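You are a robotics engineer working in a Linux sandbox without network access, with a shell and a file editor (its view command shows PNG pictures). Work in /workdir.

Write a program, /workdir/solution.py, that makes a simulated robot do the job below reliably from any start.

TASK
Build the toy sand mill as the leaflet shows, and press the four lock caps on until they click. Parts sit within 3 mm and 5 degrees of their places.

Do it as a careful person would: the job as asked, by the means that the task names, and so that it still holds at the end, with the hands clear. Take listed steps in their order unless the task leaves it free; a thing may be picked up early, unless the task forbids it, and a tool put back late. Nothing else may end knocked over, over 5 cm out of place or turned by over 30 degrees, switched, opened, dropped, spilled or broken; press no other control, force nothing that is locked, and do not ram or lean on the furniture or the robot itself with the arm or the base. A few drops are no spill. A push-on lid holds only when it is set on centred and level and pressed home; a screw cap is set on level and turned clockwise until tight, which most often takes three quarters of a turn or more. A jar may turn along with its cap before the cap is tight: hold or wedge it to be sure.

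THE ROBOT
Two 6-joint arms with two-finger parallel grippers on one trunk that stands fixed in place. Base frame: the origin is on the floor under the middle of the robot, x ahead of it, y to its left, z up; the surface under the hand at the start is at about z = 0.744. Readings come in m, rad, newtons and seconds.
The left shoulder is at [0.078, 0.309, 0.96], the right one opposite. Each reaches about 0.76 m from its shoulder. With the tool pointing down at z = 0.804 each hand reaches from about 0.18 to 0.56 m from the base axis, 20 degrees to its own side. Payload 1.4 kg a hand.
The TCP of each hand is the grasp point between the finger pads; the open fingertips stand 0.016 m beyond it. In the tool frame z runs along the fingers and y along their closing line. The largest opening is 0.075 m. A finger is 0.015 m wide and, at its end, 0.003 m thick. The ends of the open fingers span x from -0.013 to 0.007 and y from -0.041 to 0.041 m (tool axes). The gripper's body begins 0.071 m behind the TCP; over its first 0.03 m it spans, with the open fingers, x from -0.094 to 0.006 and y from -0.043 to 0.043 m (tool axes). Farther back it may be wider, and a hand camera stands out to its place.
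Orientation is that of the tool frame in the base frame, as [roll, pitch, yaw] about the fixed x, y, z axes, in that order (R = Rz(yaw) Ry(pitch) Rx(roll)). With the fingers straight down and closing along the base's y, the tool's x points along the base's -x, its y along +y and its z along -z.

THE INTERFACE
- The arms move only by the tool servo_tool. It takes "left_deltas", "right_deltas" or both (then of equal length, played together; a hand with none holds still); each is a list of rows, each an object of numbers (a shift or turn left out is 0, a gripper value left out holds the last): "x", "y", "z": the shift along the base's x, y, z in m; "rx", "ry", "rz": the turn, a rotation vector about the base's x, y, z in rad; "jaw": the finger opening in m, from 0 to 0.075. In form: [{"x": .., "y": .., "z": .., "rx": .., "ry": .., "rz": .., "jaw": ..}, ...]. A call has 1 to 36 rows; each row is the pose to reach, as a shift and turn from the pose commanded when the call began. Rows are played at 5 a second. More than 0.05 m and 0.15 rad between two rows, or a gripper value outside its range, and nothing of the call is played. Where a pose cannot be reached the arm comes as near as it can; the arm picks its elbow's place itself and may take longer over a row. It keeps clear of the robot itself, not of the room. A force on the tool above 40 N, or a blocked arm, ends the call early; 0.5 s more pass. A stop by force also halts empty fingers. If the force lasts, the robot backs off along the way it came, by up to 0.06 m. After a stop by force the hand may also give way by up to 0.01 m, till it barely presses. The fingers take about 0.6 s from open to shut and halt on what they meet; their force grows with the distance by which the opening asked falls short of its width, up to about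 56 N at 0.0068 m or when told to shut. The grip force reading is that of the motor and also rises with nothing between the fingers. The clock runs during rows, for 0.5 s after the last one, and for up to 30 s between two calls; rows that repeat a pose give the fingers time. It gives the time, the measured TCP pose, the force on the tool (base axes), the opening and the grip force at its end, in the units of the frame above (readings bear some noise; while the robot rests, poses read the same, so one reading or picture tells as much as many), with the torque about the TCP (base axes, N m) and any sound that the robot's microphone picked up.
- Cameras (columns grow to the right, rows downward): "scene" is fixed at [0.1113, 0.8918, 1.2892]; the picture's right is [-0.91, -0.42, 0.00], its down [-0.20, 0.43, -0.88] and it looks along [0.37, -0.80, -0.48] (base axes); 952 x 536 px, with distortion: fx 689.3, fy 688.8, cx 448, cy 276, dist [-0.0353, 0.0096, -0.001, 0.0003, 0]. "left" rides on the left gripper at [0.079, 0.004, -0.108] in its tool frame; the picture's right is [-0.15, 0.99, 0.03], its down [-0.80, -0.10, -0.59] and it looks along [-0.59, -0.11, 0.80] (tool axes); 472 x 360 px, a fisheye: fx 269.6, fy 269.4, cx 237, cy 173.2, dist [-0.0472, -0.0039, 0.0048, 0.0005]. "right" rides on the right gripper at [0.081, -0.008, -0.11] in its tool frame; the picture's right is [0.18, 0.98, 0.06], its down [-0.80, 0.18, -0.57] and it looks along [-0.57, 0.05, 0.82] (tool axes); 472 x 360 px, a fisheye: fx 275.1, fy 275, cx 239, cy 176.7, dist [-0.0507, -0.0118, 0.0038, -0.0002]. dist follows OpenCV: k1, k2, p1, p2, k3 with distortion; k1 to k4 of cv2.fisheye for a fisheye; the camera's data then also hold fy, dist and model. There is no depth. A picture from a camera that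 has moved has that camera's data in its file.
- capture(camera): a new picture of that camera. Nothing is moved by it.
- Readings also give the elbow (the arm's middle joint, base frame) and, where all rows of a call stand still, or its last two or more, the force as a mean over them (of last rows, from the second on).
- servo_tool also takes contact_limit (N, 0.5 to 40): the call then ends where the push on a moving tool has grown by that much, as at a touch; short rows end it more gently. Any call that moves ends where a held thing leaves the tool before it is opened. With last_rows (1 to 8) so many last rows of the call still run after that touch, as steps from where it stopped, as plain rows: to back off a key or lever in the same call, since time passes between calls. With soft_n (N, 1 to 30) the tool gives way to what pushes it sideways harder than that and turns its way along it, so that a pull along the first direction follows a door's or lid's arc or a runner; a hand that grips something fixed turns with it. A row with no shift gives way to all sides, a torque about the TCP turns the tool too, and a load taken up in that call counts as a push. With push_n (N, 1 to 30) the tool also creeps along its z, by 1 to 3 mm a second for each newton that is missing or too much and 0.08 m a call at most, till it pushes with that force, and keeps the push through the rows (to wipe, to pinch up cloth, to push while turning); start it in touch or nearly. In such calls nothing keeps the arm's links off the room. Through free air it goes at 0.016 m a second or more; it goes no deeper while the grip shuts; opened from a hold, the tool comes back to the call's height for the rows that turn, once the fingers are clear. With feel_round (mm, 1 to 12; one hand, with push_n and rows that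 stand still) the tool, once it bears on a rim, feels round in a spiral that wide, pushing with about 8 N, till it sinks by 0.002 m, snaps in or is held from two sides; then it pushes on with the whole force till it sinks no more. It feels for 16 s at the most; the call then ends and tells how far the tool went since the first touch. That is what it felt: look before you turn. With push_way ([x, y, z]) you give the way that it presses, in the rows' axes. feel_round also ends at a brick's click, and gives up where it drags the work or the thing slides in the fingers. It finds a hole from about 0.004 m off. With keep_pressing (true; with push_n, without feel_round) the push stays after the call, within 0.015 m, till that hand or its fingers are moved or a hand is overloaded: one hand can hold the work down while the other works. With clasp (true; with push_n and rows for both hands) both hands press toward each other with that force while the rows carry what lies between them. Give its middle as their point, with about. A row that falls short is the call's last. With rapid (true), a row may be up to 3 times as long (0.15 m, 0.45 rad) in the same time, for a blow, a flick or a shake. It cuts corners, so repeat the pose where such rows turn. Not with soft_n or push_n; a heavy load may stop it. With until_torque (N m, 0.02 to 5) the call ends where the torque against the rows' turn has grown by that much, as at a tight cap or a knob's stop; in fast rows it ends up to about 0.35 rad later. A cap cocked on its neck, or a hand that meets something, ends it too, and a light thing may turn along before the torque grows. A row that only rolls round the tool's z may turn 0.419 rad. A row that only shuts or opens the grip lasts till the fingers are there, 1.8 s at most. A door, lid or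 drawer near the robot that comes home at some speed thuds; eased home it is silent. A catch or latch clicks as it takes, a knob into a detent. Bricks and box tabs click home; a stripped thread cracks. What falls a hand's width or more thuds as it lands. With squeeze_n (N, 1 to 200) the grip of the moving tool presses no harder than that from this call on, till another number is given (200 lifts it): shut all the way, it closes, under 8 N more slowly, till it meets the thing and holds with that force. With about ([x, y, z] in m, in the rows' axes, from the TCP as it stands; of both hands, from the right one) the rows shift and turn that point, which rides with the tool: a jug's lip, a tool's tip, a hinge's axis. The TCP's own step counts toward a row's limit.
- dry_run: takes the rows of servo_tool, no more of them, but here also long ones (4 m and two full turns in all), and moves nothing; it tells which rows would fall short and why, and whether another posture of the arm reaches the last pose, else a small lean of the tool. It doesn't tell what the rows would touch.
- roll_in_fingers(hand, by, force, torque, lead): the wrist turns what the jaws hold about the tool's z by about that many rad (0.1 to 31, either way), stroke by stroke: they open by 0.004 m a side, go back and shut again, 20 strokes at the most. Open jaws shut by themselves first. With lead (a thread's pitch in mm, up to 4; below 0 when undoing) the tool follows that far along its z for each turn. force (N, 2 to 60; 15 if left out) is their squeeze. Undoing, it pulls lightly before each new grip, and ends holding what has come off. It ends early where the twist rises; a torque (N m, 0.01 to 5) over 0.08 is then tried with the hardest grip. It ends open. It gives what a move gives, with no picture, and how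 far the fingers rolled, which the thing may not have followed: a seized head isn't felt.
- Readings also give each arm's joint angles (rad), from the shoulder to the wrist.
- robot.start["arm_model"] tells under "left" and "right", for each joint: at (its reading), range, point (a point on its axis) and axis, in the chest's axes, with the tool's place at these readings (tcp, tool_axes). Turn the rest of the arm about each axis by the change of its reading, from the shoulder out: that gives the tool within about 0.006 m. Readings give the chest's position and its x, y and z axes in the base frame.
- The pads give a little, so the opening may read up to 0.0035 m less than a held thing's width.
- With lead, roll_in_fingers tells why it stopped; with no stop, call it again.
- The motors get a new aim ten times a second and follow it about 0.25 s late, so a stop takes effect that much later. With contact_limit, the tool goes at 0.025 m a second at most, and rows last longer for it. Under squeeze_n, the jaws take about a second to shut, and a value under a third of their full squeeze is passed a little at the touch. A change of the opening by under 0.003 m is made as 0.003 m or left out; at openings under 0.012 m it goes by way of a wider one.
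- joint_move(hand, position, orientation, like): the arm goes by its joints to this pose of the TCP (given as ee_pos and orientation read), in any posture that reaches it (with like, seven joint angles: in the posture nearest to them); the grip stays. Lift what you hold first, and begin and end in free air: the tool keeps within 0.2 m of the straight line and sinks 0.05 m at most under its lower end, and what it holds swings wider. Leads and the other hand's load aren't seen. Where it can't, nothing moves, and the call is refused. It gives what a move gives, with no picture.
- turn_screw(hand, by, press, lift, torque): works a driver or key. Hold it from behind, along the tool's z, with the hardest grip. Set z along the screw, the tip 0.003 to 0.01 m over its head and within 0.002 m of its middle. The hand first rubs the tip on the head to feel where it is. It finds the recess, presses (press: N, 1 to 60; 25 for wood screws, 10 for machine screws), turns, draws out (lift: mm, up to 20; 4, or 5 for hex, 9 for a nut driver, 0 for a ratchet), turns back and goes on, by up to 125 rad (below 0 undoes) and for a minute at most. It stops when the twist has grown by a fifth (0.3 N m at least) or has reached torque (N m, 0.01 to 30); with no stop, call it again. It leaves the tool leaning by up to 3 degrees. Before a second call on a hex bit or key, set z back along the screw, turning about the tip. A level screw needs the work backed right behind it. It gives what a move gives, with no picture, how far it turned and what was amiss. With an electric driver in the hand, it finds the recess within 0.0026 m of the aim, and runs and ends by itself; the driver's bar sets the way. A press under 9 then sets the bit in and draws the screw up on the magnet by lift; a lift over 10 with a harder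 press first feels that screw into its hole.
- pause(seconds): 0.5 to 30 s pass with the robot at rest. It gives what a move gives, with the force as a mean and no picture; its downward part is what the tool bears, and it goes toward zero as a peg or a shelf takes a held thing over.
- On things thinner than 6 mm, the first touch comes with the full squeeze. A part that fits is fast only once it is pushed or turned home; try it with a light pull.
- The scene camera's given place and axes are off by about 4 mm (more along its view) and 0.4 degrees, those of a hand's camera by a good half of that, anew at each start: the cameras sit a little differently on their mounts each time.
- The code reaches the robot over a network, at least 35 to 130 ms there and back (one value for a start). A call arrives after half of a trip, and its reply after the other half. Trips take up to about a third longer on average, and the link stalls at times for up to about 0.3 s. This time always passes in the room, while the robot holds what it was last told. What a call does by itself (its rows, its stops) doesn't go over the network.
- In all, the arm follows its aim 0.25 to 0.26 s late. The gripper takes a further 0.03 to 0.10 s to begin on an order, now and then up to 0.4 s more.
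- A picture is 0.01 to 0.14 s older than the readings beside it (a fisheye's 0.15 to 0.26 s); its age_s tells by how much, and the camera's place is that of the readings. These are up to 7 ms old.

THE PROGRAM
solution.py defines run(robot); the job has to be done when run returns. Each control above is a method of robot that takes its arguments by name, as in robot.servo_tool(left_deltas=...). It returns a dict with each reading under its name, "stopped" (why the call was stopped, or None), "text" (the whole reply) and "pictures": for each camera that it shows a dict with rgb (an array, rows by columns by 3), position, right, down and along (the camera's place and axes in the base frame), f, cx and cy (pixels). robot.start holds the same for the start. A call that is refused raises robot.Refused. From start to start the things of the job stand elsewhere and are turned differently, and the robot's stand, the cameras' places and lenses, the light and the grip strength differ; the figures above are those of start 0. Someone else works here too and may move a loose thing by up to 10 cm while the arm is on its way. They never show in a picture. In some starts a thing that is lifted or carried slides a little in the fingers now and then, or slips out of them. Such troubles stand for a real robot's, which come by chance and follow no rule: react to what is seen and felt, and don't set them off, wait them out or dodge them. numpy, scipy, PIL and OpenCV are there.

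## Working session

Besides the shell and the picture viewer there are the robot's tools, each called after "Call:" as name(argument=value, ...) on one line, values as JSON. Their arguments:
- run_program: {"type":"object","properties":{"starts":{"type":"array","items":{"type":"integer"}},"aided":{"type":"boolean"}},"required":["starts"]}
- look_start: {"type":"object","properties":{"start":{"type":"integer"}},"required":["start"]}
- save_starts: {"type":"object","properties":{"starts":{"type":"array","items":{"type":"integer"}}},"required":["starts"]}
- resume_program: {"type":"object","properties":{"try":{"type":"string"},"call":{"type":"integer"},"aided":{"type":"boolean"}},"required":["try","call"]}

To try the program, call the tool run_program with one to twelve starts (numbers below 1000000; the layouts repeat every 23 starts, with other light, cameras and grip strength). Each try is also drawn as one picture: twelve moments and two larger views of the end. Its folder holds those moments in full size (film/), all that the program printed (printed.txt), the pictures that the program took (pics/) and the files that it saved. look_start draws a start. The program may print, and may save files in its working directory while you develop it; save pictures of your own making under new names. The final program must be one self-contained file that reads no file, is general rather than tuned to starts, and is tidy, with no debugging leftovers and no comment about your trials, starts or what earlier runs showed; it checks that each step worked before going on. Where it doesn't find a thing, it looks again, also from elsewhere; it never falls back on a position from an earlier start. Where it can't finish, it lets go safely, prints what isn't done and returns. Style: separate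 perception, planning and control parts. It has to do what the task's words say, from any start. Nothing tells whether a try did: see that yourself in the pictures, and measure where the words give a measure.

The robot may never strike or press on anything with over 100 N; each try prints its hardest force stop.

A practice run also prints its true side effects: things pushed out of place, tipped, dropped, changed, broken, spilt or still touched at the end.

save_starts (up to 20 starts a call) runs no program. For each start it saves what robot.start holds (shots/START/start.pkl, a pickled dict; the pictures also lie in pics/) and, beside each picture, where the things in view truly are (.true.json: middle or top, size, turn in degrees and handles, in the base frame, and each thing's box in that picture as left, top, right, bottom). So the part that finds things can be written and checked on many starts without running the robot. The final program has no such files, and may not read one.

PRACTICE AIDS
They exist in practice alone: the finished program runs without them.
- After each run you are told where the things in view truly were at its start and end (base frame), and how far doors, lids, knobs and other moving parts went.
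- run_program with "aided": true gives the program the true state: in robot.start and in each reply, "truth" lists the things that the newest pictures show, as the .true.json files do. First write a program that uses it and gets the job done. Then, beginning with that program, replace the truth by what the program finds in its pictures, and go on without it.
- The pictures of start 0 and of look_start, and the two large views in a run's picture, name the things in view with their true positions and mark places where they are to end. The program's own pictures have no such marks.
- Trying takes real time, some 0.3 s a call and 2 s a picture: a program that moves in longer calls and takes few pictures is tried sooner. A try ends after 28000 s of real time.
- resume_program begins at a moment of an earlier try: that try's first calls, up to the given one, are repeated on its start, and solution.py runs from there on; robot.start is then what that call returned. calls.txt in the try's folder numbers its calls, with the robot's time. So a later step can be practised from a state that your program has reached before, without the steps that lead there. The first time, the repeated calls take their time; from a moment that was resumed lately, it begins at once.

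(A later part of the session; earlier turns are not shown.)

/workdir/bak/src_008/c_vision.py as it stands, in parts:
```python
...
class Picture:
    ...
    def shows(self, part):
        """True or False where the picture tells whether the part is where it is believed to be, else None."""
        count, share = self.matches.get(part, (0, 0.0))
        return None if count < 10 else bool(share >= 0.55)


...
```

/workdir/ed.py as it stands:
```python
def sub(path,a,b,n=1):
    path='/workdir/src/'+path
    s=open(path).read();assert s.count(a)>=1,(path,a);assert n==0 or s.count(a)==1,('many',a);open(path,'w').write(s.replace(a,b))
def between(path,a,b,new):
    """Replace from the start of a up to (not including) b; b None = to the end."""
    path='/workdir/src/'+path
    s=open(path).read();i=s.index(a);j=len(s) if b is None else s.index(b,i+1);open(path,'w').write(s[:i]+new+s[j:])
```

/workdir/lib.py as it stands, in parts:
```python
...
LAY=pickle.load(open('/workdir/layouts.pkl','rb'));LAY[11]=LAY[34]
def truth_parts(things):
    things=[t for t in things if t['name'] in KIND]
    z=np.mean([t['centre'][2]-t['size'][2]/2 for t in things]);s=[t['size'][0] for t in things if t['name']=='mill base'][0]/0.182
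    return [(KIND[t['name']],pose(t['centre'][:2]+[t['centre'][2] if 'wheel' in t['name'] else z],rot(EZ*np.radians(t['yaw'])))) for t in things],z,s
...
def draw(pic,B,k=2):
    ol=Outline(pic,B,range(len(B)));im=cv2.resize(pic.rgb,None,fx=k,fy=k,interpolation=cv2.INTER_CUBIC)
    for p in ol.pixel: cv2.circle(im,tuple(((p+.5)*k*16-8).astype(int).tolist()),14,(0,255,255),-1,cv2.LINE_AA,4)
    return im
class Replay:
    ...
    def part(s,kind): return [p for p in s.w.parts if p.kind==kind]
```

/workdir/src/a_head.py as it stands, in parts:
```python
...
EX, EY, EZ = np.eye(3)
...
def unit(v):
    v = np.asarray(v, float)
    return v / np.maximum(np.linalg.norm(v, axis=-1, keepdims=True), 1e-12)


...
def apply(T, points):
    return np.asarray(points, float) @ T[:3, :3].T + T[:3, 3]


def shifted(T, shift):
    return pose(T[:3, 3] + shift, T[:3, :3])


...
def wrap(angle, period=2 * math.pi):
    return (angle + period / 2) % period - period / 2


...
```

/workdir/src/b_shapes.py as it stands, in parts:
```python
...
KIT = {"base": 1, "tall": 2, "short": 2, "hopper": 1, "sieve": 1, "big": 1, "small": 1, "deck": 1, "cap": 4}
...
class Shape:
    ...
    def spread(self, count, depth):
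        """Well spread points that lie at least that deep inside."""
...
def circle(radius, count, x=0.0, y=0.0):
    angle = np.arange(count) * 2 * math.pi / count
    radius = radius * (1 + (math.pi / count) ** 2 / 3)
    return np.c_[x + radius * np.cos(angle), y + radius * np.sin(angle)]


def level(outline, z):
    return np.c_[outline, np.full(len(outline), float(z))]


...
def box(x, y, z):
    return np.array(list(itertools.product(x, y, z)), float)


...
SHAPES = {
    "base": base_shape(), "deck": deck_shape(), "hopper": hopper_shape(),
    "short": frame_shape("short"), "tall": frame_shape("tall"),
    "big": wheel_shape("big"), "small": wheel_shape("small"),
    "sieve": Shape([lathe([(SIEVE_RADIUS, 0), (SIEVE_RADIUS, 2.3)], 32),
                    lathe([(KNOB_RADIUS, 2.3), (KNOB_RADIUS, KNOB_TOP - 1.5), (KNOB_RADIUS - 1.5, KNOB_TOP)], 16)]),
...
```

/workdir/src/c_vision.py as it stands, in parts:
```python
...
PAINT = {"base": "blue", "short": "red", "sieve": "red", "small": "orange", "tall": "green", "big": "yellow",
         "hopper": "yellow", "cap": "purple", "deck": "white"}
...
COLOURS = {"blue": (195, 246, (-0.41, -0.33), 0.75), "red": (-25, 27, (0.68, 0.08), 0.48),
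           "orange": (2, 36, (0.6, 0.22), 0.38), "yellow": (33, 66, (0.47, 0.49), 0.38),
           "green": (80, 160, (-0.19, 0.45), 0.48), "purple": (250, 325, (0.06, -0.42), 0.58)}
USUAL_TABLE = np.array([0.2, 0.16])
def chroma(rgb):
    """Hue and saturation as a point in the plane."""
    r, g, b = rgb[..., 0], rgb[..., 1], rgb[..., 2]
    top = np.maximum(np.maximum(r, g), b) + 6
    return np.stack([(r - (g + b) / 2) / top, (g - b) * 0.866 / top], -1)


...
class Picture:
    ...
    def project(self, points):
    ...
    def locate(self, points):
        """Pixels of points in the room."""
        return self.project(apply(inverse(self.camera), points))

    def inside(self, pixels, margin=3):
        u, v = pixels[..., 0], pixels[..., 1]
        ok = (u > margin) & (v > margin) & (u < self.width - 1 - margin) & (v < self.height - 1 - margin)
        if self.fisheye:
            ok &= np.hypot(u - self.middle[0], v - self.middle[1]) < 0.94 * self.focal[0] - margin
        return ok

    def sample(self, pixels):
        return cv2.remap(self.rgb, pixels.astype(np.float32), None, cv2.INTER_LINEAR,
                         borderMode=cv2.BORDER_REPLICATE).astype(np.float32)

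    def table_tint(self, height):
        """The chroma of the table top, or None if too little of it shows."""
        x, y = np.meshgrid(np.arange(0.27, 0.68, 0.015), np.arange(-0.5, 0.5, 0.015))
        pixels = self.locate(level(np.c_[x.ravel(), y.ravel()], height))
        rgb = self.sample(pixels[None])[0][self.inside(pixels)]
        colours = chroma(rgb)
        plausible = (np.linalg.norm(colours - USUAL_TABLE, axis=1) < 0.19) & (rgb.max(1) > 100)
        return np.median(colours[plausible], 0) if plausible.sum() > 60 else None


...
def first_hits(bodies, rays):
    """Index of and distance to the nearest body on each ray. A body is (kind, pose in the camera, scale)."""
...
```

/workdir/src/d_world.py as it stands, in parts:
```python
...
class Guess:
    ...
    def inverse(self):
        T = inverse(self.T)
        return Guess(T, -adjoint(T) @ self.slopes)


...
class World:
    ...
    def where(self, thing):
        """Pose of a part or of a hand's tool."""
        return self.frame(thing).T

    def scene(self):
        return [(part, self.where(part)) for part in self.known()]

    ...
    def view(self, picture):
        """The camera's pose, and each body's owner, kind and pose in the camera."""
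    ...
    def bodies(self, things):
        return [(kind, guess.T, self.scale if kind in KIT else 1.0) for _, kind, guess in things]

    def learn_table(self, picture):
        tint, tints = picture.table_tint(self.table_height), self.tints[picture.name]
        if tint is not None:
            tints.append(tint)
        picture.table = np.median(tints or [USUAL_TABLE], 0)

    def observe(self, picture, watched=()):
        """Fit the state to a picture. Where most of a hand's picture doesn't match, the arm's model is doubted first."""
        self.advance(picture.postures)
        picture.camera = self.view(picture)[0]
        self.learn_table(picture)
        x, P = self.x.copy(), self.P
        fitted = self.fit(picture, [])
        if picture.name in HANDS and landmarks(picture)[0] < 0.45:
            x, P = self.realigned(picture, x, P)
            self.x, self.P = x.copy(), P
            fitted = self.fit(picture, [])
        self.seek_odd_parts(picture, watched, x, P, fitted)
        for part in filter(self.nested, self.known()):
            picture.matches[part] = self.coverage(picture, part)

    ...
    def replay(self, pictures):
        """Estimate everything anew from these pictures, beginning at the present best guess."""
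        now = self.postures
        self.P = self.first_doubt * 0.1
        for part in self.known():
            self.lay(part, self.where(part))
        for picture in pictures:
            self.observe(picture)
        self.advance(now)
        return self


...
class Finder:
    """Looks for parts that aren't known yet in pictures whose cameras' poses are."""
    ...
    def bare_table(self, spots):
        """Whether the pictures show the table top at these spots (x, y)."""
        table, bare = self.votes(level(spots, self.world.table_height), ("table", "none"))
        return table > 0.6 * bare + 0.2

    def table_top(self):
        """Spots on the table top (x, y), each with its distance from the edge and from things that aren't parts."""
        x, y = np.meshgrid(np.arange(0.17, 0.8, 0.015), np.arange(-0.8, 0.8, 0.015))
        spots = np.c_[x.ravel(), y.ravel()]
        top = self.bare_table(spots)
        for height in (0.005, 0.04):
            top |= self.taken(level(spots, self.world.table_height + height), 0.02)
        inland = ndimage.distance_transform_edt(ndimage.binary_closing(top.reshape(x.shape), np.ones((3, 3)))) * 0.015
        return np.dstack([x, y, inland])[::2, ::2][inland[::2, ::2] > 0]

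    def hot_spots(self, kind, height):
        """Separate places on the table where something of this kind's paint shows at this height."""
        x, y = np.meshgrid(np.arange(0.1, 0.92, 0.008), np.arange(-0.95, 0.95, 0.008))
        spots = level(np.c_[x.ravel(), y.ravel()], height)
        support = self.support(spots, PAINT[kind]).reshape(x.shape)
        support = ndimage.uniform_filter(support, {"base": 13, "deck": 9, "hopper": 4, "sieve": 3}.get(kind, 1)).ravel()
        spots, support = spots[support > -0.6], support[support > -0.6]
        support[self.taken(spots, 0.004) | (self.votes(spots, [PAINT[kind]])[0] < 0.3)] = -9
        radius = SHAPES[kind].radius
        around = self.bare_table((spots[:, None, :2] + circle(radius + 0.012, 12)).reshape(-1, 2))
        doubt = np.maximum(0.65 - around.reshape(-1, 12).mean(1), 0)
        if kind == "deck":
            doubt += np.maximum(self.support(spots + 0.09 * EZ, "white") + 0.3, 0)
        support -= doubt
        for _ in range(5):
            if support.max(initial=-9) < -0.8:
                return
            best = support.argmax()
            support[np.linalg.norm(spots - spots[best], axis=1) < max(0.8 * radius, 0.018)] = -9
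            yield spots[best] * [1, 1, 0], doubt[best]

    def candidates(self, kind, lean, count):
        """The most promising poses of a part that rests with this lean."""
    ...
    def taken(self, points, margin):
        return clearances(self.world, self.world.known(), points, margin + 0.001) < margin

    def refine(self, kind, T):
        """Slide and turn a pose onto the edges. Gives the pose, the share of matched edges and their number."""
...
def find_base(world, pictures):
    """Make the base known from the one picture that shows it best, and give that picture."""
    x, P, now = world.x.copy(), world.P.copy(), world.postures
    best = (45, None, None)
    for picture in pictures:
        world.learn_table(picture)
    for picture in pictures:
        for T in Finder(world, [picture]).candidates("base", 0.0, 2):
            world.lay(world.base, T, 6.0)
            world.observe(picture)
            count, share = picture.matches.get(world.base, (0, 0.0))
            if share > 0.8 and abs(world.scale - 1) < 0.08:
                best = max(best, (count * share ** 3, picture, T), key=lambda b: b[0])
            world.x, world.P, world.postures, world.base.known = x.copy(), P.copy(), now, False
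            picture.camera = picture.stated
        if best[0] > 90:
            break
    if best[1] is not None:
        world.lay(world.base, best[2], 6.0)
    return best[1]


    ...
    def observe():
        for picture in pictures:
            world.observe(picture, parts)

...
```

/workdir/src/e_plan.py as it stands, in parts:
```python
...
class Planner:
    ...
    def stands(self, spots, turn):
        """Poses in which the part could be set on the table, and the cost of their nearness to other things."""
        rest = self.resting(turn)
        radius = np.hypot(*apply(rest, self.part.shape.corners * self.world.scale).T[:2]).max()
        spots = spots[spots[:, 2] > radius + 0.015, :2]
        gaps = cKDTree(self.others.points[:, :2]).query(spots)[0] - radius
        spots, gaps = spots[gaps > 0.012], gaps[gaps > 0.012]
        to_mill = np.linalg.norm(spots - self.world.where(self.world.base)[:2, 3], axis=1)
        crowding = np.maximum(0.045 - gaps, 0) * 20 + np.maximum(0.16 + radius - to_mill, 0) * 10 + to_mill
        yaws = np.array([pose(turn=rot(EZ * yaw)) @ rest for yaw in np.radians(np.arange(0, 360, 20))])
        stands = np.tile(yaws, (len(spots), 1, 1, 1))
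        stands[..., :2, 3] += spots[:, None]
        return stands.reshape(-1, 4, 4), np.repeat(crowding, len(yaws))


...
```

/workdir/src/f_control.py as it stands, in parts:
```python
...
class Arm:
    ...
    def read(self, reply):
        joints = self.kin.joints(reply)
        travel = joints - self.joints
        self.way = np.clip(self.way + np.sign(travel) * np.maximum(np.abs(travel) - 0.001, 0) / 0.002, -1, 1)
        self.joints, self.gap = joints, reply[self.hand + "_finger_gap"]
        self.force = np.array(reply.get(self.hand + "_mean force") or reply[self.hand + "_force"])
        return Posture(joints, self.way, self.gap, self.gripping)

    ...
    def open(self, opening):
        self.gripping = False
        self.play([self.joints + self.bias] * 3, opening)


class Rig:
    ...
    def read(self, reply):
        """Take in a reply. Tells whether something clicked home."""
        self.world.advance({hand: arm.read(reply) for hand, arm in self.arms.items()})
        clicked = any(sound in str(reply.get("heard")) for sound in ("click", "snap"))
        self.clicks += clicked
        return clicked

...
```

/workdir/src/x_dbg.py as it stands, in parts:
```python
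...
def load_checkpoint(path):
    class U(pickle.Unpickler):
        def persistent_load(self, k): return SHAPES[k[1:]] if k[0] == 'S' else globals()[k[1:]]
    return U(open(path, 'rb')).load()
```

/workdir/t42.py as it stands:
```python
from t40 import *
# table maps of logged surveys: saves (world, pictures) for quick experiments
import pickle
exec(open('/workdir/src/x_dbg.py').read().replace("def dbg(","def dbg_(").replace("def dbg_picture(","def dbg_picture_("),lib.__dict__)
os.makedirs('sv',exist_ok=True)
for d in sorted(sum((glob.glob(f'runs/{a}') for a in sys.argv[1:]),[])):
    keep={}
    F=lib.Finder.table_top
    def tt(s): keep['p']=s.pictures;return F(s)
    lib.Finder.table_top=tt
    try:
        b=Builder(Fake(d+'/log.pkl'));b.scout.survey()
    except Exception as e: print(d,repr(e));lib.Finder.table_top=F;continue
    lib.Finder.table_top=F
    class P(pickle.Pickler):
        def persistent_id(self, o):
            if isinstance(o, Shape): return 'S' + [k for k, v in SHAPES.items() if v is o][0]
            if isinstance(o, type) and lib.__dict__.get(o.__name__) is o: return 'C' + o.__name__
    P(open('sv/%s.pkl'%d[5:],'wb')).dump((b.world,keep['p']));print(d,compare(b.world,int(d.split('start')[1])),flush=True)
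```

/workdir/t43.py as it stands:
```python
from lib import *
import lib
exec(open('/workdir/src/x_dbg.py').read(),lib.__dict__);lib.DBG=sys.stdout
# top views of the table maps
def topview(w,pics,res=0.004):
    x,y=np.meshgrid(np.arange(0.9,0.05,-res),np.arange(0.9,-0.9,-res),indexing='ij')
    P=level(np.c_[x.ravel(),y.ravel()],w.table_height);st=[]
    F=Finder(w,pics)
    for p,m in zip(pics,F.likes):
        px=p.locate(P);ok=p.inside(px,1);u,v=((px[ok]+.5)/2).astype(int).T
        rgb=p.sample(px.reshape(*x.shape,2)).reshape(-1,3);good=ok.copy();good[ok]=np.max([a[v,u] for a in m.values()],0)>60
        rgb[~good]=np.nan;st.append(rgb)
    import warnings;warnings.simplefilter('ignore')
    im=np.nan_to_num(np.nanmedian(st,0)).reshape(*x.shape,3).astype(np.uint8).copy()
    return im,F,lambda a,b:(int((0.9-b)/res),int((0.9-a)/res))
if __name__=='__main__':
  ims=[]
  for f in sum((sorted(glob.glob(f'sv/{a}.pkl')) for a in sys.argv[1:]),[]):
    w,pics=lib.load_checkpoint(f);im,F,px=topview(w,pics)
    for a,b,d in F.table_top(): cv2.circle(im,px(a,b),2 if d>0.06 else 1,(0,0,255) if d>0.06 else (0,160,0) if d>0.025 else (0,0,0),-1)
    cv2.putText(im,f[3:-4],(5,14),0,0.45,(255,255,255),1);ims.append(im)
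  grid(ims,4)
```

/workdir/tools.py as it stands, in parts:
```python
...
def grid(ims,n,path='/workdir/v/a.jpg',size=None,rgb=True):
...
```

View /workdir/v/a.jpg

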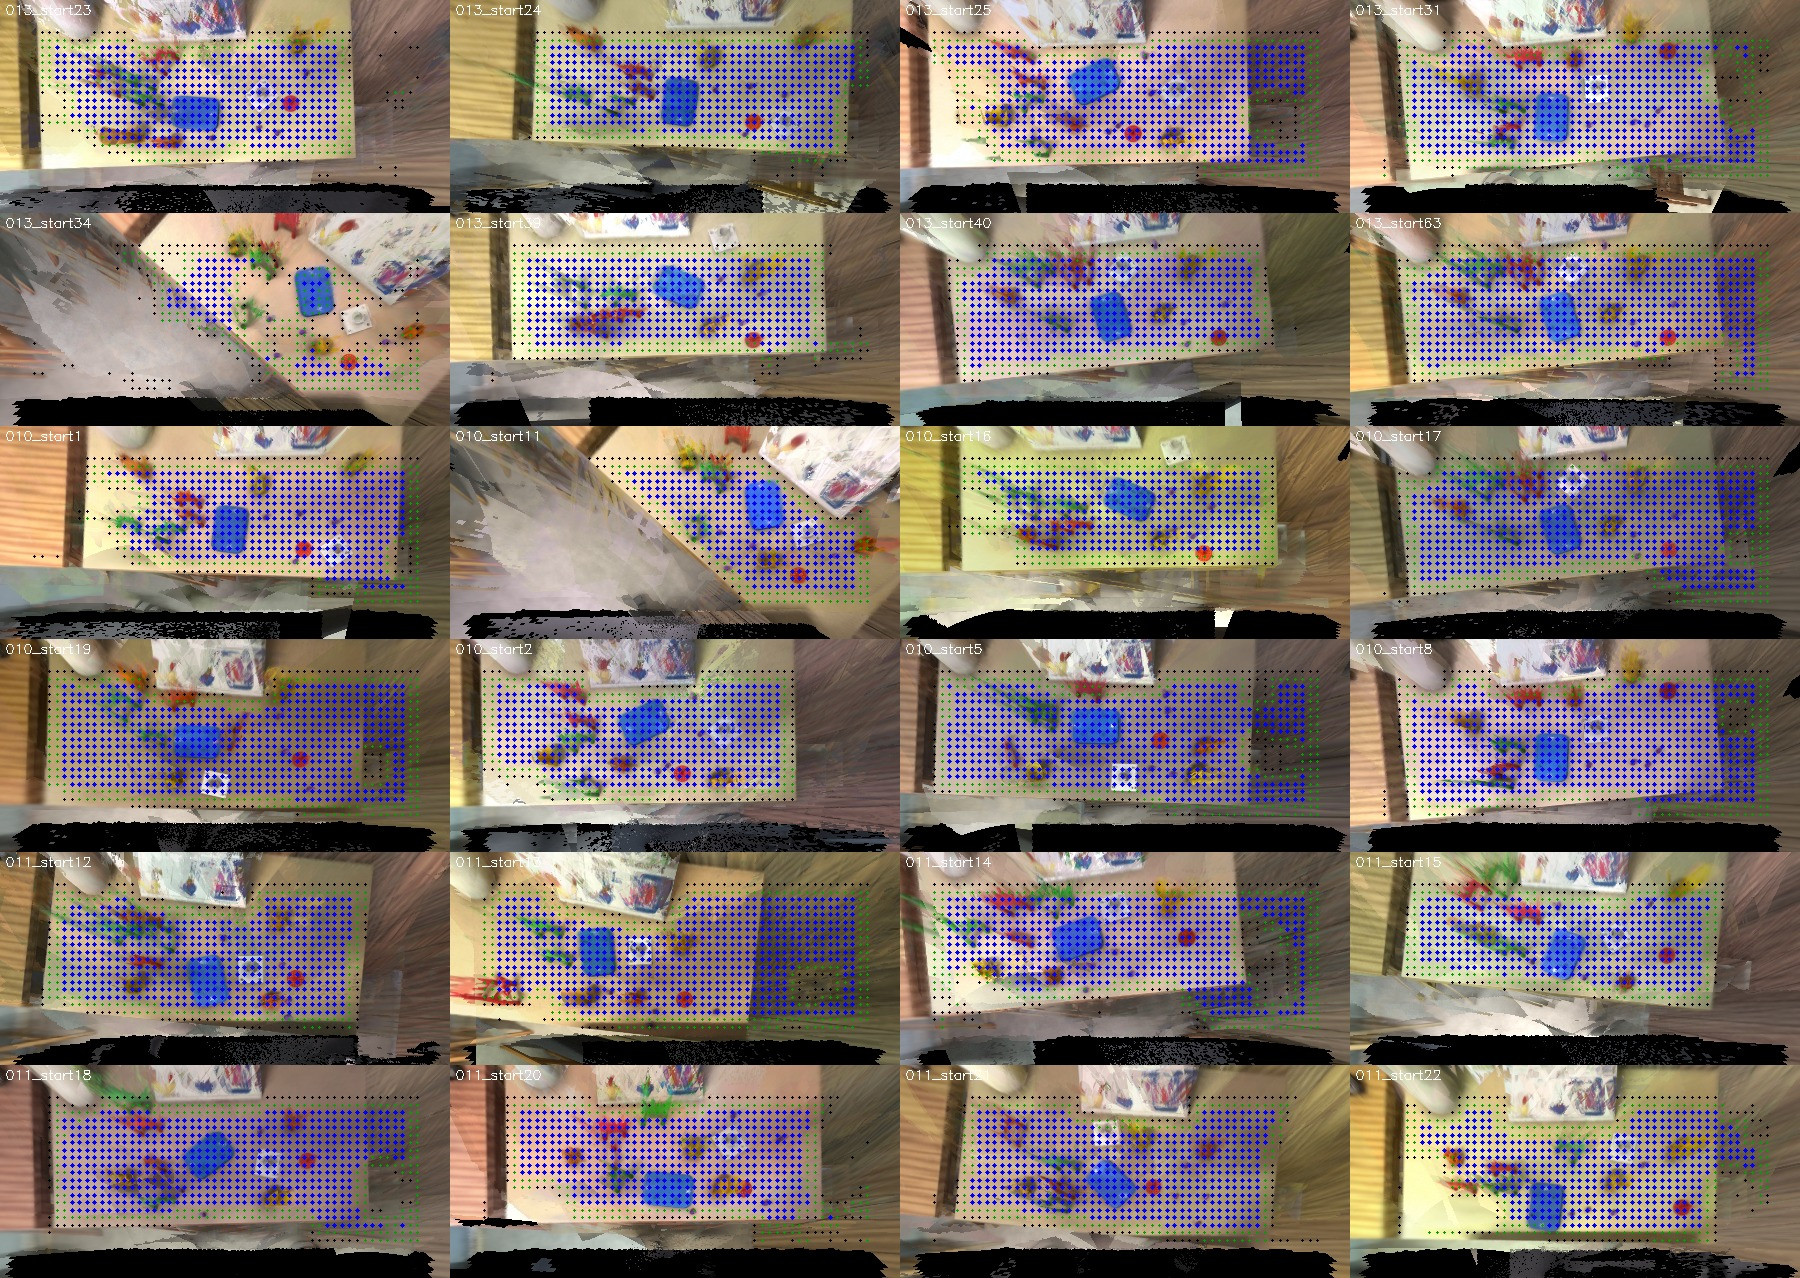

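```bash
cd /workdir && cat t15.py t29.py; grep -n "table_tint\|learn_table\|\.table\b" src/[a-h]_*.py | grep -v _dev
```

```text
from lib import *
def mkworld(l,dx=0,dy=0):
    st=pickle.load(open(f'shots/0/start.pkl','rb'));w=World(st)
    w.advance({h:Posture(w.arms[h].kin.joints(st),np.zeros(6),0.075,False) for h in HANDS})
    parts,z,s=truth_parts(LAY[l]);w.x[w.size_index]=s-1;w.x[w.table.index[2]]=z-0.742
    for k,T in parts: w.lay([p for p in w.parts if p.kind==k and not p.known][0],shifted(T,[dx,dy,0]))
    P=np.array([w.where(p)[:2,3] for p in w.parts]);lo,hi=P.min(0)-0.05,P.max(0)+0.03
    g=np.array(list(itertools.product(np.arange(lo[0],hi[0],0.03),np.arange(lo[1],hi[1],0.03))))
    return w,np.c_[g,np.minimum(g-lo,hi-g).min(1)]
def desc(m,T):
    tl=lambda t:round(np.degrees(np.arctan2(-t[2,0],-t[2,2])));a,b=tl(T@m.hold.T),tl(m.goal@m.hold.seated)
    return '%s:%s%d%s%s%s(%.0f)'%(m.part.kind[:2],m.hand[0].upper(),a,'/%d'%b if abs(a-b)>5 else '','p%d'%m.hold.cost if m.hold.cost else '',{'fit':'','relay':'>','slide':'~'}[m.action],m.cost)
def simulate(w,spots,upto=None):
    seats=leaflet(w.base);F=Foreman(w,seats,spots);out=[]
    for seat in seats:
        for k in range(14):
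            m=F.next_move(seat,False)
            if m is None: out.append(seat.kind+':NONE');break
            out.append(desc(m,w.where(m.part)))
            if m.action=='fit': break
            g=m.goal
            if m.action=='relay' and g[2,2]>0.45 and m.part.kind in ROUND: g=pose(g[:3,3])
            w.lay(m.part,g)
        p=m.part if m and m.action=='fit' else [p for p in F.loose() if p.kind==seat.kind][0]
        w.attach(p,w.base,seat.nominal(w));p.built=True;seat.part=p
    return out
if __name__=='__main__':
  for l in map(int,sys.argv[2:]) if sys.argv[2:] else range(23):
    w,spots=mkworld(l,float(sys.argv[1]));t=time.time();out=simulate(w,spots)
    print(l,'%.0fs'%(time.time()-t),' '.join(out),flush=True)
from t15 import *
import t15
def desc(m,T):
    w=W[0];e=lambda t:w.arms[m.hand].true_joints(t)[2]
    tl=lambda t:round(np.degrees(np.arctan2(-t[2,0],-t[2,2])));a=tl(T@m.hold.T)
    S.append((m.action=='fit',e(T@m.hold.T),e(m.goal@m.hold.seated),a))
    ee=min(S[-1][1:3])
    return '%s%s%d%s%s'%(m.part.kind[:2],m.hand[0].upper(),a,{'fit':'','relay':'>','slide':'~'}[m.action],'(%.1f,%.1f)'%S[-1][1:3] if ee<0.85 else '')
t15.desc=desc;S=[]
for l in range(23):
    w,spots=mkworld(l,0);W=[w];out=simulate(w,spots)
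    if sys.argv[1:]: print(l,' '.join(o for o in out if '(' in o or '~' in o or 'NONE' in o),flush=True)
S=np.array(S);f=S[:,0]>0
print('moves',len(S),'fit elbows',np.histogram(S[f,2],[0,.5,.6,.7,.8,.9,1,4])[0],'pick',np.histogram(S[:,1],[0,.5,.6,.7,.8,.9,1,4])[0],'fit tilts',np.histogram(S[f,3],[-50,25,35,42,48,53,58,90])[0])
src/c_vision.py:49:        self.table = USUAL_TABLE
src/c_vision.py:97:    def table_tint(self, height):
src/c_vision.py:257:                value = likeness(chroma(some), paint, picture.table)
src/c_vision.py:301:            like = likeness(colours, paint, picture.table).astype(np.float32)
src/d_world.py:154:        self.table = Node(self, pose([0, 0, 0.742]), [0, 0, 0.008, 0, 0, 0])
src/d_world.py:179:        return self.table.guess().T[2, 3]
src/d_world.py:191:                cache[holder] = self.table.guess()
src/d_world.py:252:    def learn_table(self, picture):
src/d_world.py:253:        tint, tints = picture.table_tint(self.table_height), self.tints[picture.name]
src/d_world.py:256:        picture.table = np.median(tints or [USUAL_TABLE], 0)
src/d_world.py:262:        self.learn_table(picture)
src/d_world.py:349:        own = likeness(colours, PAINT[part.kind], picture.table) > 0.2 + likeness(colours, PAINT["hopper"], picture.table)
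src/d_world.py:453:        maps = {paint: likeness(colours, paint, picture.table) for paint in COLOURS}
src/d_world.py:455:        maps["white"] = likeness(colours, "white", picture.table) * np.clip((rgb.min(2) - 60) / 30, 0, 1) * clear
src/d_world.py:456:        maps["table"] = maps["none"] * (np.linalg.norm(colours - picture.table, axis=-1) < 0.085) * (rgb.max(2) > 55)
src/d_world.py:606:        world.learn_table(picture)
src/d_world.py:668:            gain = likeness(chroma(picture.sample(picture.project(rays)[None])[0]), paint, picture.table) - 0.5
src/e_plan.py:85:        self.world, self.table = world, world.table_height
src/e_plan.py:96:        return (shape.corners @ T[2, :3]).min() * scale + T[2, 3] - self.table
src/e_plan.py:129:        rooms = [obstacles.room(hand, tool, opening, q), tool[2, 3] - (0.02 if load else 0.11) - obstacles.table]
src/e_plan.py:143:    for height in np.arange(lowest, max(lowest, obstacles.table + 0.36) + 0.01, 0.04):
src/e_plan.py:162:        if (T[0, 3] > 0.2 and T[2, 3] > obstacles.table + 0.12 and arm.slack(T) > 0.15
```

```bash
cd /workdir && cp -r src bak/src_013 && python3 - <<'E'
from ed import *
between('c_vision.py','    def table_tint(','        rgb = self.sample(pixels[None])[0][self.inside','''    def table_tint(self, spot):
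        """The chroma of the table top around a spot on it, or None if too little of it shows."""
        pixels = self.locate(spot + level(np.vstack([circle(r, 60) for r in np.arange(0.08, 0.22, 0.015)]), 0))
''')
between('d_world.py','    def learn_table(','    def observe(','''    def learn_table(self, picture):
        """Each camera's idea of the table's colour comes from around the base."""
        tint = picture.table_tint(self.where(self.base)[:3, 3]) if self.base.known else None
        tints = self.tints[picture.name]
        if tint is not None:
            tints.append(tint)
        picture.table = np.median(tints or [USUAL_TABLE], 0)

''')
between('d_world.py','    def table_top(','    def hot_spots(','''    def table_top(self):
        """Spots (x, y) between the parts, where there surely is table, each with its distance from the border of
        that area and from things that aren't parts."""
        x, y = np.meshgrid(np.arange(0.17, 0.8, 0.015), np.arange(-0.8, 0.8, 0.015))
        spots = np.c_[x.ravel(), y.ravel()]
        top = self.bare_table(spots)
        for height in (0.005, 0.04):
            top |= self.taken(level(spots, self.world.table_height + height), 0.02)
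        inland = ndimage.distance_transform_edt(ndimage.binary_closing(top.reshape(x.shape), np.ones((3, 3)))) * 0.015
        sides = ConvexHull(np.vstack([apply(T, part.shape.corners)[:, :2] for part, T in self.world.scene()])).equations
        inland = np.minimum(inland - 0.015, -(spots @ sides[:, :2].T + sides[:, 2]).max(1).reshape(x.shape))
        return np.dstack([x, y, inland])[::2, ::2][inland[::2, ::2] > 0]

''')
sub('e_plan.py','spots[:, 2] > radius + 0.015','spots[:, 2] > radius')
sub('d_world.py','''    for picture in pictures:
        world.learn_table(picture)
    for picture in pictures:
        for T in Finder''','''    for picture in pictures:
        for T in Finder''')
s=open('t15.py').read()
s=s.replace("    return w,np.c_[g,np.minimum(g-lo,hi-g).min(1)]","""    if os.environ.get('BOX'): return w,np.c_[g,np.minimum(g-lo,hi-g).min(1)-0.015]
    E=ConvexHull(np.vstack([apply(T,p.shape.corners)[:,:2] for p,T in w.scene()])).equations
    return w,np.c_[g,-(g@E[:,:2].T+E[:,2]).max(1)]""")
open('t15.py','w').write(s)
E
(BOX=1 timeout 560 python3 t15.py 0 > /tmp/box.txt &) ; timeout 560 python3 t15.py 0 > /tmp/hull.txt; sleep 10; python3 - <<'E'
import re
for a,b in zip(open('/tmp/box.txt'),open('/tmp/hull.txt')):
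    f=lambda s:(len(s.split())-2,sum(map(int,re.findall(r'\((\d+)\)',s))),'NONE' in s)
    print(a.split()[0],f(a),f(b))
E
```

```text
0 (13, 16, False) (13, 16, False)
1 (15, 31, False) (15, 32, False)
2 (15, 29, False) (14, 29, False)
3 (14, 16, False) (14, 17, False)
4 (14, 14, False) (14, 14, False)
5 (15, 36, False) (15, 37, False)
6 (13, 9, False) (13, 9, False)
7 (13, 12, False) (13, 12, False)
8 (16, 30, False) (16, 30, False)
9 (13, 19, False) (13, 19, False)
10 (14, 23, False) (14, 23, False)
11 (17, 42, False) (18, 43, False)
12 (13, 13, False) (13, 13, False)
13 (14, 16, False) (14, 16, False)
14 (16, 27, False) (16, 27, False)
15 (15, 28, False) (15, 28, False)
16 (19, 55, False) (19, 55, False)
17 (15, 35, False) (15, 35, False)
18 (16, 33, False) (16, 33, False)
19 (15, 32, False) (15, 32, False)
20 (13, 16, False) (13, 16, False)
21 (13, 12, False) (13, 12, False)
22 (13, 11, False) (13, 11, False)
```

```bash
cd /workdir && python3 - <<'E'
from ed import *
sub('d_world.py','''            picture.camera = picture.stated
''','''            picture.camera, world.tints[picture.name] = picture.stated, []
''')
E
(timeout 550 python3 t42.py '013_*' '012_*' '009_*' > /tmp/a.txt 2>&1 &) ; timeout 550 python3 t42.py '011_*' '010_*' | cut -c6-; sleep 40; cat /tmp/a.txt | cut -c6-; python3 t43.py '013_*' '010_*' '011_*'
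```

```text
010_start1 missing [] dz 1.2 ds -0.0049 gauge 1.4mm 1.0017 worst 0.6 mm (small) yaw 1.8
010_start11 missing [] dz 3.8 ds -0.0042 gauge 5.6mm 1.0052 worst 1.4 mm (hopper) yaw 0.6
010_start16 missing [] dz 0.6 ds 0.0013 gauge 10.8mm 0.9968 worst 0.9 mm (hopper) yaw 0.9
010_start17 missing [] dz -2.0 ds 0.0053 gauge 7.3mm 0.9925 worst 0.9 mm (hopper) yaw 0.4
010_start19 missing [] dz -0.8 ds 0.0068 gauge 3.7mm 0.9970 worst 0.8 mm (cap) yaw 0.6
010_start2 missing [] dz 1.7 ds -0.0042 gauge 1.9mm 1.0047 worst 0.6 mm (cap) yaw 1.2
010_start5 missing [] dz -0.6 ds 0.0055 gauge 4.0mm 0.9970 worst 0.5 mm (short) yaw 0.8
010_start8 missing [] dz 1.2 ds 0.0034 gauge 4.4mm 0.9984 worst 0.9 mm (sieve) yaw 1.1
011_start12 missing [] dz 0.4 ds 0.0065 gauge 3.0mm 0.9948 worst 1.1 mm (hopper) yaw 1.0
011_start13 missing [] dz -2.6 ds 0.0044 gauge 3.3mm 0.9987 worst 1.4 mm (hopper) yaw 0.6
011_start14 missing [] dz -2.8 ds 0.0020 gauge 4.6mm 0.9964 worst 1.0 mm (hopper) yaw 1.2
011_start15 missing [] dz 4.8 ds -0.0073 gauge 4.7mm 1.0087 worst 0.8 mm (hopper) yaw 0.6
011_start18 missing [] dz 0.9 ds -0.0002 gauge 1.1mm 0.9998 worst 0.7 mm (cap) yaw 0.5
011_start20 missing [] dz 1.6 ds 0.0043 gauge 5.5mm 0.9987 worst 0.7 mm (sieve) yaw 0.4
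011_start21 missing ['big'] dz -2.9 ds 0.0040 gauge 0.8mm 0.9979 worst 0.7 mm (hopper) yaw 0.9
011_start22 missing [] dz 4.1 ds -0.0076 gauge 6.2mm 1.0054 worst 0.8 mm (big) yaw 0.5
009_start2 missing [] dz 1.6 ds -0.0038 gauge 1.9mm 1.0047 worst 0.6 mm (cap) yaw 1.2
009_start3 missing [] dz 1.6 ds 0.0002 gauge 4.5mm 0.9973 worst 0.9 mm (tall) yaw 0.6
009_start4 missing ['hopper'] dz -0.9 ds -0.0048 gauge 3.1mm 1.0040 worst 0.8 mm (cap) yaw 0.5
009_start6 missing [] dz 0.4 ds 0.0017 gauge 4.5mm 1.0017 worst 0.7 mm (sieve) yaw 0.6
009_start7 missing [] dz -2.5 ds 0.0102 gauge 3.9mm 0.9926 worst 0.8 mm (cap) yaw 1.2
009_start9 missing [] dz 0.2 ds -0.0021 gauge 1.4mm 1.0041 worst 0.8 mm (short) yaw 0.4
012_start12 missing [] dz 1.0 ds 0.0059 gauge 3.8mm 0.9957 worst 1.0 mm (hopper) yaw 1.5
012_start13 missing [] dz -2.4 ds 0.0034 gauge 2.5mm 0.9998 worst 1.5 mm (hopper) yaw 0.7
012_start16 missing [] dz 0.4 ds 0.0022 gauge 11.1mm 0.9961 worst 0.9 mm (hopper) yaw 0.9
012_start18 missing [] dz 1.5 ds -0.0017 gauge 0.7mm 1.0010 worst 0.7 mm (base) yaw 0.6
012_start22 missing [] dz 4.2 ds -0.0076 gauge 6.2mm 1.0055 worst 0.8 mm (big) yaw 0.7
012_start40 missing [] dz -2.0 ds 0.0041 gauge 6.0mm 0.9942 worst 0.6 mm (hopper) yaw 0.6
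013_start23 missing [] dz -0.2 ds -0.0037 gauge 1.1mm 1.0014 worst 1.1 mm (big) yaw 1.4
013_start24 missing [] dz 1.6 ds -0.0045 gauge 4.5mm 1.0017 worst 0.7 mm (hopper) yaw 0.3
013_start25 missing [] dz -1.1 ds 0.0109 gauge 3.6mm 0.9900 worst 0.8 mm (hopper) yaw 2.0
013_start31 missing [] dz 0.3 ds -0.0026 gauge 1.6mm 1.0037 worst 1.0 mm (big) yaw 1.0
013_start34 missing [] dz 1.1 ds 0.0057 gauge 5.2mm 0.9957 worst 1.1 mm (hopper) yaw 0.7
013_start39 missing [] dz 0.2 ds -0.0025 gauge 9.7mm 1.0012 worst 1.1 mm (hopper) yaw 1.0
013_start40 missing [] dz -2.0 ds 0.0041 gauge 6.0mm 0.9941 worst 0.6 mm (big) yaw 0.6
013_start63 missing [] dz -1.5 ds 0.0004 gauge 5.3mm 0.9976 worst 0.9 mm (hopper) yaw 0.5
```

View /workdir/v/a.jpg

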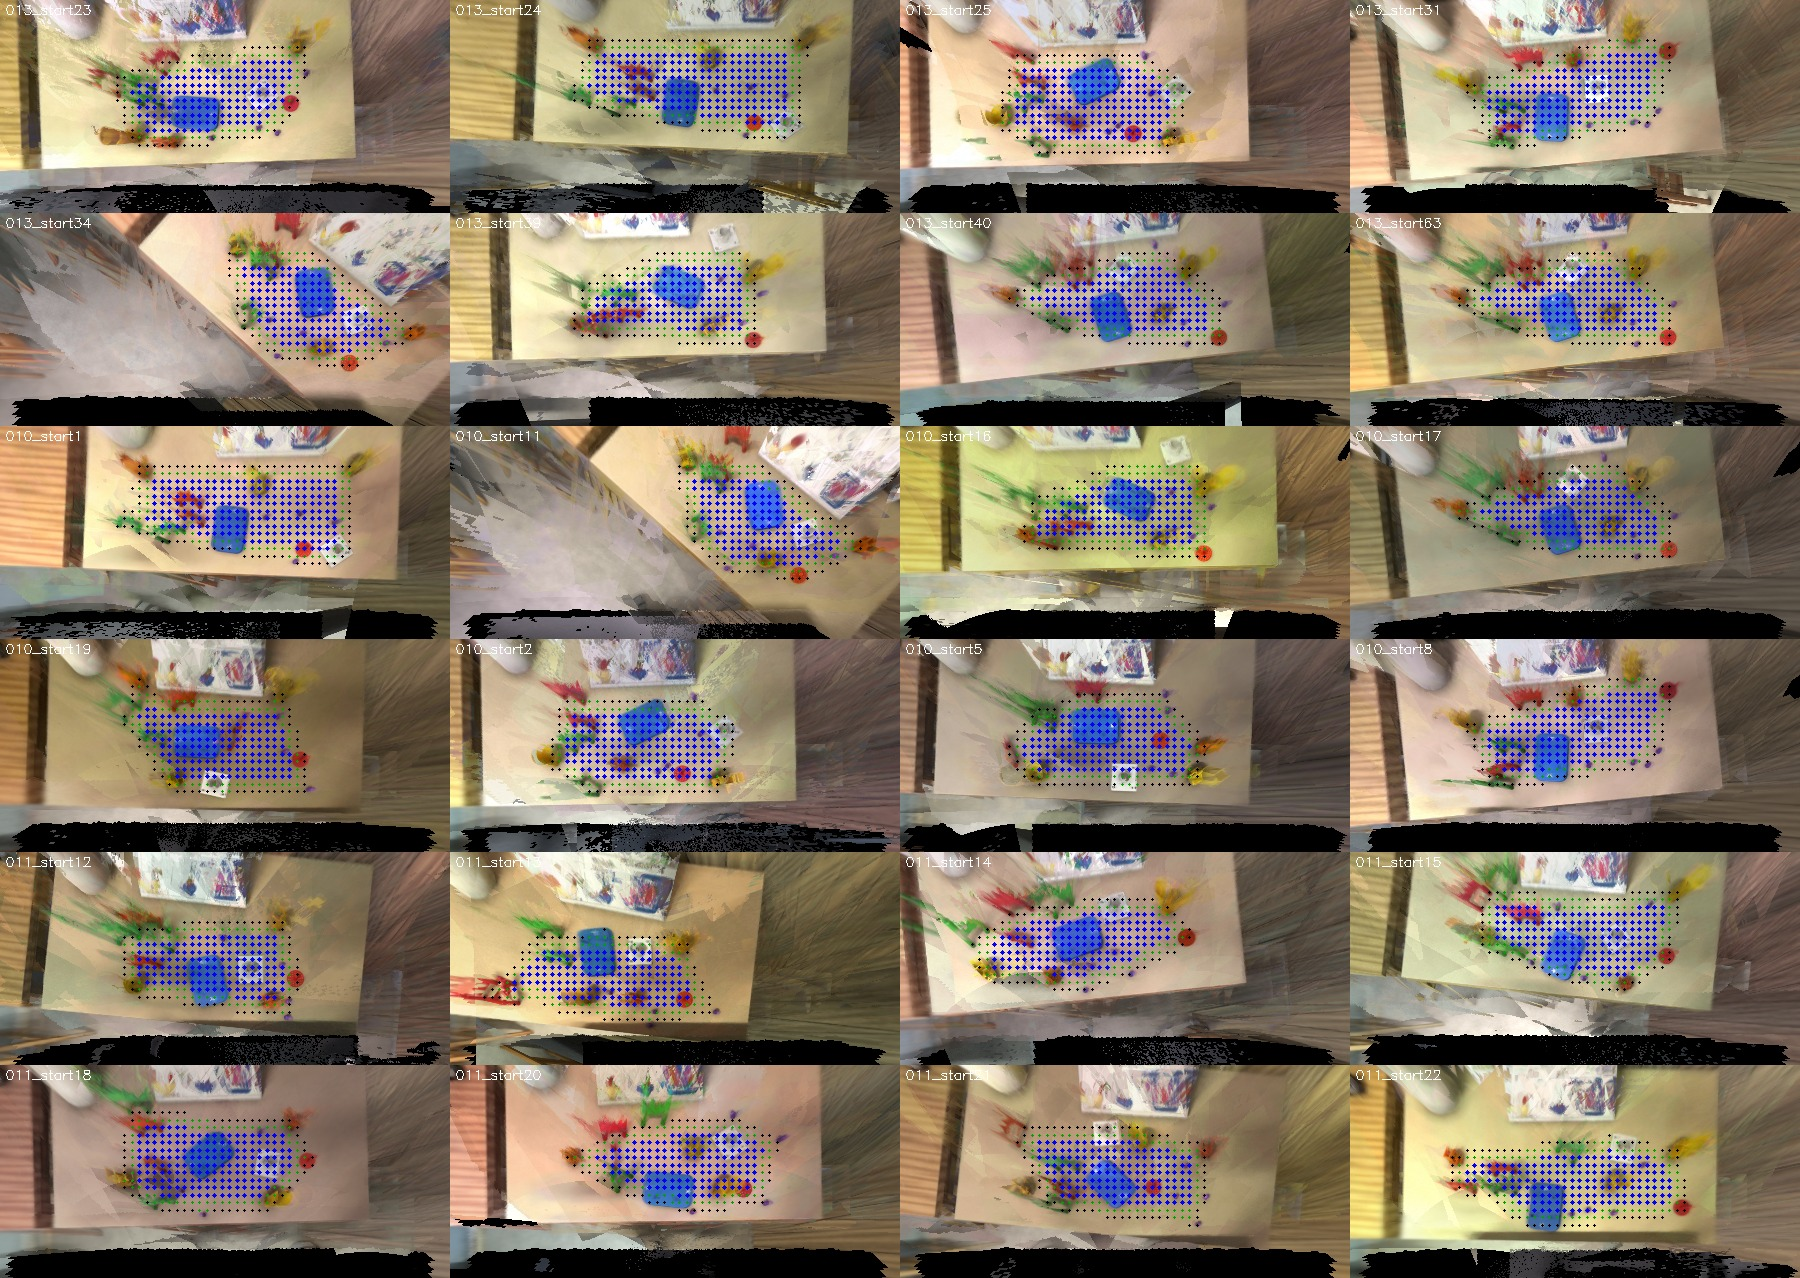

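```bash
cd /workdir && cat > t44.py <<'E'
from t43 import *
np.set_printoptions(precision=3,suppress=True)
ims=[]
for name,kind in zip(sys.argv[1::2],sys.argv[2::2]):
    w,pics=lib.load_checkpoint(f'sv/{name}.pkl');F=Finder(w,pics)
    print(name,{k:np.median(v,0) for k,v in w.tints.items()})
    parts,z,s=truth_parts(LAY[int(name.split('start')[1])%23]);T=[t for k,t in parts if k==kind][0];T=shifted(T,EZ*(w.table_height-z))
    print(' true',T[:3,3])
    for C in F.candidates(kind,0.0,5):
        R,sh,m=F.refine(kind,C);print('  cand',C[:3,3],R[:3,3],round(sh,2),round(m))
    R,sh,m=F.refine(kind,T);print('  from truth',R[:3,3],sh,m)
    for p in pics:
        c=p.locate(apply(R,SHAPES[kind].centre)[None])[0]
        if p.inside(c[None])[0]:
            B=[(kind,inverse(p.camera)@R,w.scale)]+[(q.kind,inverse(p.camera)@t,w.scale) for q,t in w.scene()]
            ims.append(cv2.getRectSubPix(draw(p,B,3),(220,220),tuple(map(float,3*c))))
grid(ims,7)
E
python3 t44.py 011_start21 big 009_start4 hopper
```

```text
011_start21 {'scene': np.float64(nan), 'right': array([0.199, 0.183], dtype=float32), 'left': array([0.245, 0.142], dtype=float32)}
 true [0.397 0.396 0.779]
  cand [ 0.579 -0.064  0.779] [ 0.58  -0.065  0.779] 0.36 33
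  cand [ 0.578 -0.06   0.779] [ 0.579 -0.063  0.779] 0.44 43
  cand [ 0.579 -0.066  0.779] [ 0.577 -0.064  0.779] 0.44 41
  cand [ 0.58  -0.065  0.779] [ 0.579 -0.064  0.779] 0.41 37
  cand [ 0.58  -0.065  0.779] [ 0.58  -0.065  0.779] 0.39 34
  from truth [0.397 0.397 0.779] 0.8003209524990368 180.08876442952155
009_start4 {'scene': array([0.145, 0.128], dtype=float32), 'right': array([0.183, 0.062], dtype=float32), 'left': array([0.155, 0.102], dtype=float32)}
 true [ 0.266 -0.141  0.749]
  cand [ 0.264 -0.137  0.749] [ 0.262 -0.137  0.749] 0.82 208
  cand [ 0.263 -0.135  0.749] [ 0.262 -0.137  0.749] 0.82 206
  cand [0.233 0.503 0.749] [0.231 0.497 0.749] 0.32 14
  cand [0.231 0.49  0.749] [0.229 0.494 0.749] 0.3 19
  cand [0.232 0.491 0.749] [0.231 0.492 0.749] 0.41 21
  from truth [ 0.262 -0.137  0.749] 0.8129092455431973 215.0
numpy/_core/fromnumeric.py:3860: RuntimeWarning: Mean of empty slice.
  return _methods._mean(a, axis=axis, dtype=dtype,
numpy/_core/_methods.py:144: RuntimeWarning: invalid value encountered in scalar divide
  ret = ret.dtype.type(ret / rcount)
```

View /workdir/v/a.jpg

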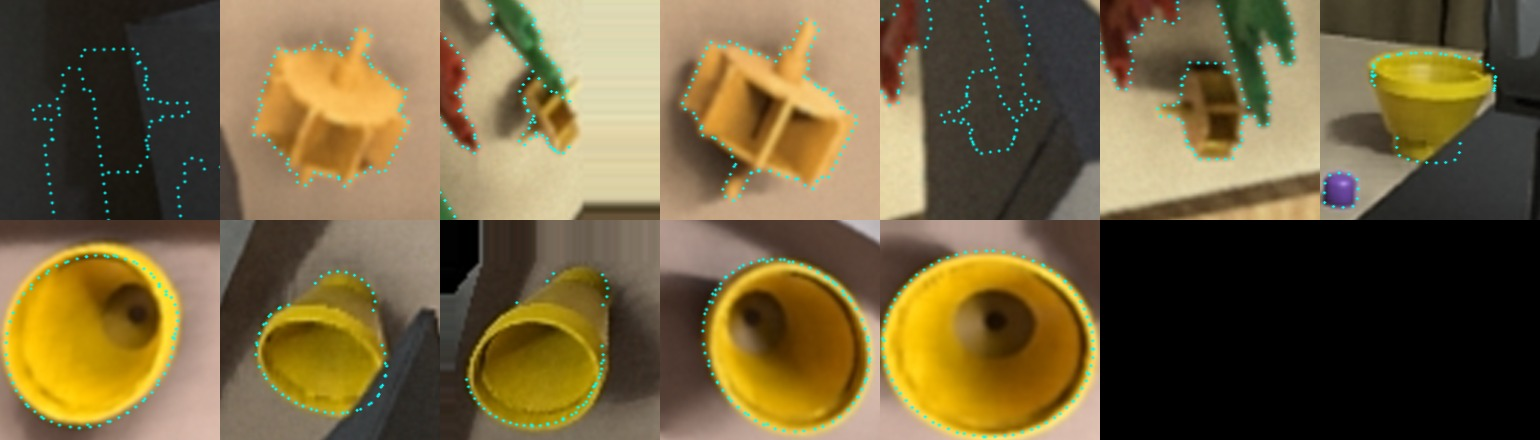

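```bash
cd /workdir && cat > t45.py <<'E'
from t43 import *
np.set_printoptions(precision=2,suppress=True)
S=collections.defaultdict(list);seen=set()
for f in sorted(glob.glob('sv/*.pkl'))[::-1]:
    st=f.split('start')[1]
    if st in seen: continue
    seen.add(st);w,pics=lib.load_checkpoint(f);D=collections.defaultdict(list)
    for p in pics:
        w.postures=p.postures;cam,th=w.view(p);B=[(kd,inverse(p.camera)@cam@T if kd in KIT else T,s) for kd,T,s in w.bodies(th)]
        for i,(k,T,s) in enumerate(B):
            if k not in KIT or k=='deck' or p.matches.get(th[i][0],(0,0))[0]<20: continue
            P=apply(T,SHAPES[k].spread(60,0.004)*s);px=p.project(P);ok=p.inside(px)&(first_hits(B,unit(P))[0]==i)
            if ok.sum()>15:
                c=np.median(chroma(p.sample(px[None])[0][ok]),0)
                if np.hypot(*c)>0.25: D[k,p.name].append(c)
    for (k,n),v in D.items():
        c=np.median(v,0);S[k].append((wrap(np.degrees(np.arctan2(c[1],c[0]))-150,360)+150,np.hypot(*c),*c))
    for n,v in w.tints.items():
        if v: c=np.median(v,0);S['table'].append((np.degrees(np.arctan2(c[1],c[0])),np.hypot(*c),*c))
        else: print('no tint',f,n)
for k,v in S.items():
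    v=np.array(v);print(k,len(v),'hue',np.percentile(v[:,0],[0,3,16,50,84,97,100]).round(),'sat',np.percentile(v[:,1],[0,5,50,100]),np.median(v[:,2:],0),COLOURS.get(PAINT.get(k)))
E
python3 t45.py
```

```text
no tint sv/011_start21.pkl scene
base 85 hue [206. 211. 214. 219. 222. 225. 228.] sat [0.41 0.48 0.56 0.64] [-0.45 -0.34] (195, 246, (-0.41, -0.33), 0.75)
tall 85 hue [103. 106. 109. 115. 121. 127. 129.] sat [0.4  0.43 0.5  0.66] [-0.21  0.46] (80, 160, (-0.19, 0.45), 0.48)
short 86 hue [-10.  -7.  -3.   6.  11.  14.  16.] sat [0.58 0.62 0.69 0.84] [0.69 0.07] (-25, 27, (0.68, 0.08), 0.48)
hopper 83 hue [34. 37. 40. 45. 50. 53. 54.] sat [0.58 0.61 0.75 0.85] [0.51 0.52] (33, 66, (0.47, 0.49), 0.38)
sieve 69 hue [-9. -8. -3.  4.  9. 13. 13.] sat [0.62 0.65 0.74 0.9 ] [0.74 0.05] (-25, 27, (0.68, 0.08), 0.48)
big 81 hue [33. 37. 41. 45. 51. 53. 54.] sat [0.59 0.64 0.73 0.88] [0.52 0.53] (33, 66, (0.47, 0.49), 0.38)
small 86 hue [ 8. 11. 15. 20. 25. 28. 30.] sat [0.58 0.63 0.72 0.83] [0.67 0.25] (2, 36, (0.6, 0.22), 0.38)
cap 6 hue [259. 261. 269. 279. 291. 295. 296.] sat [0.37 0.37 0.39 0.43] [ 0.07 -0.38] (250, 325, (0.06, -0.42), 0.58)
table 86 hue [10. 19. 24. 39. 52. 60. 66.] sat [0.11 0.16 0.25 0.37] [0.19 0.15] None
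```

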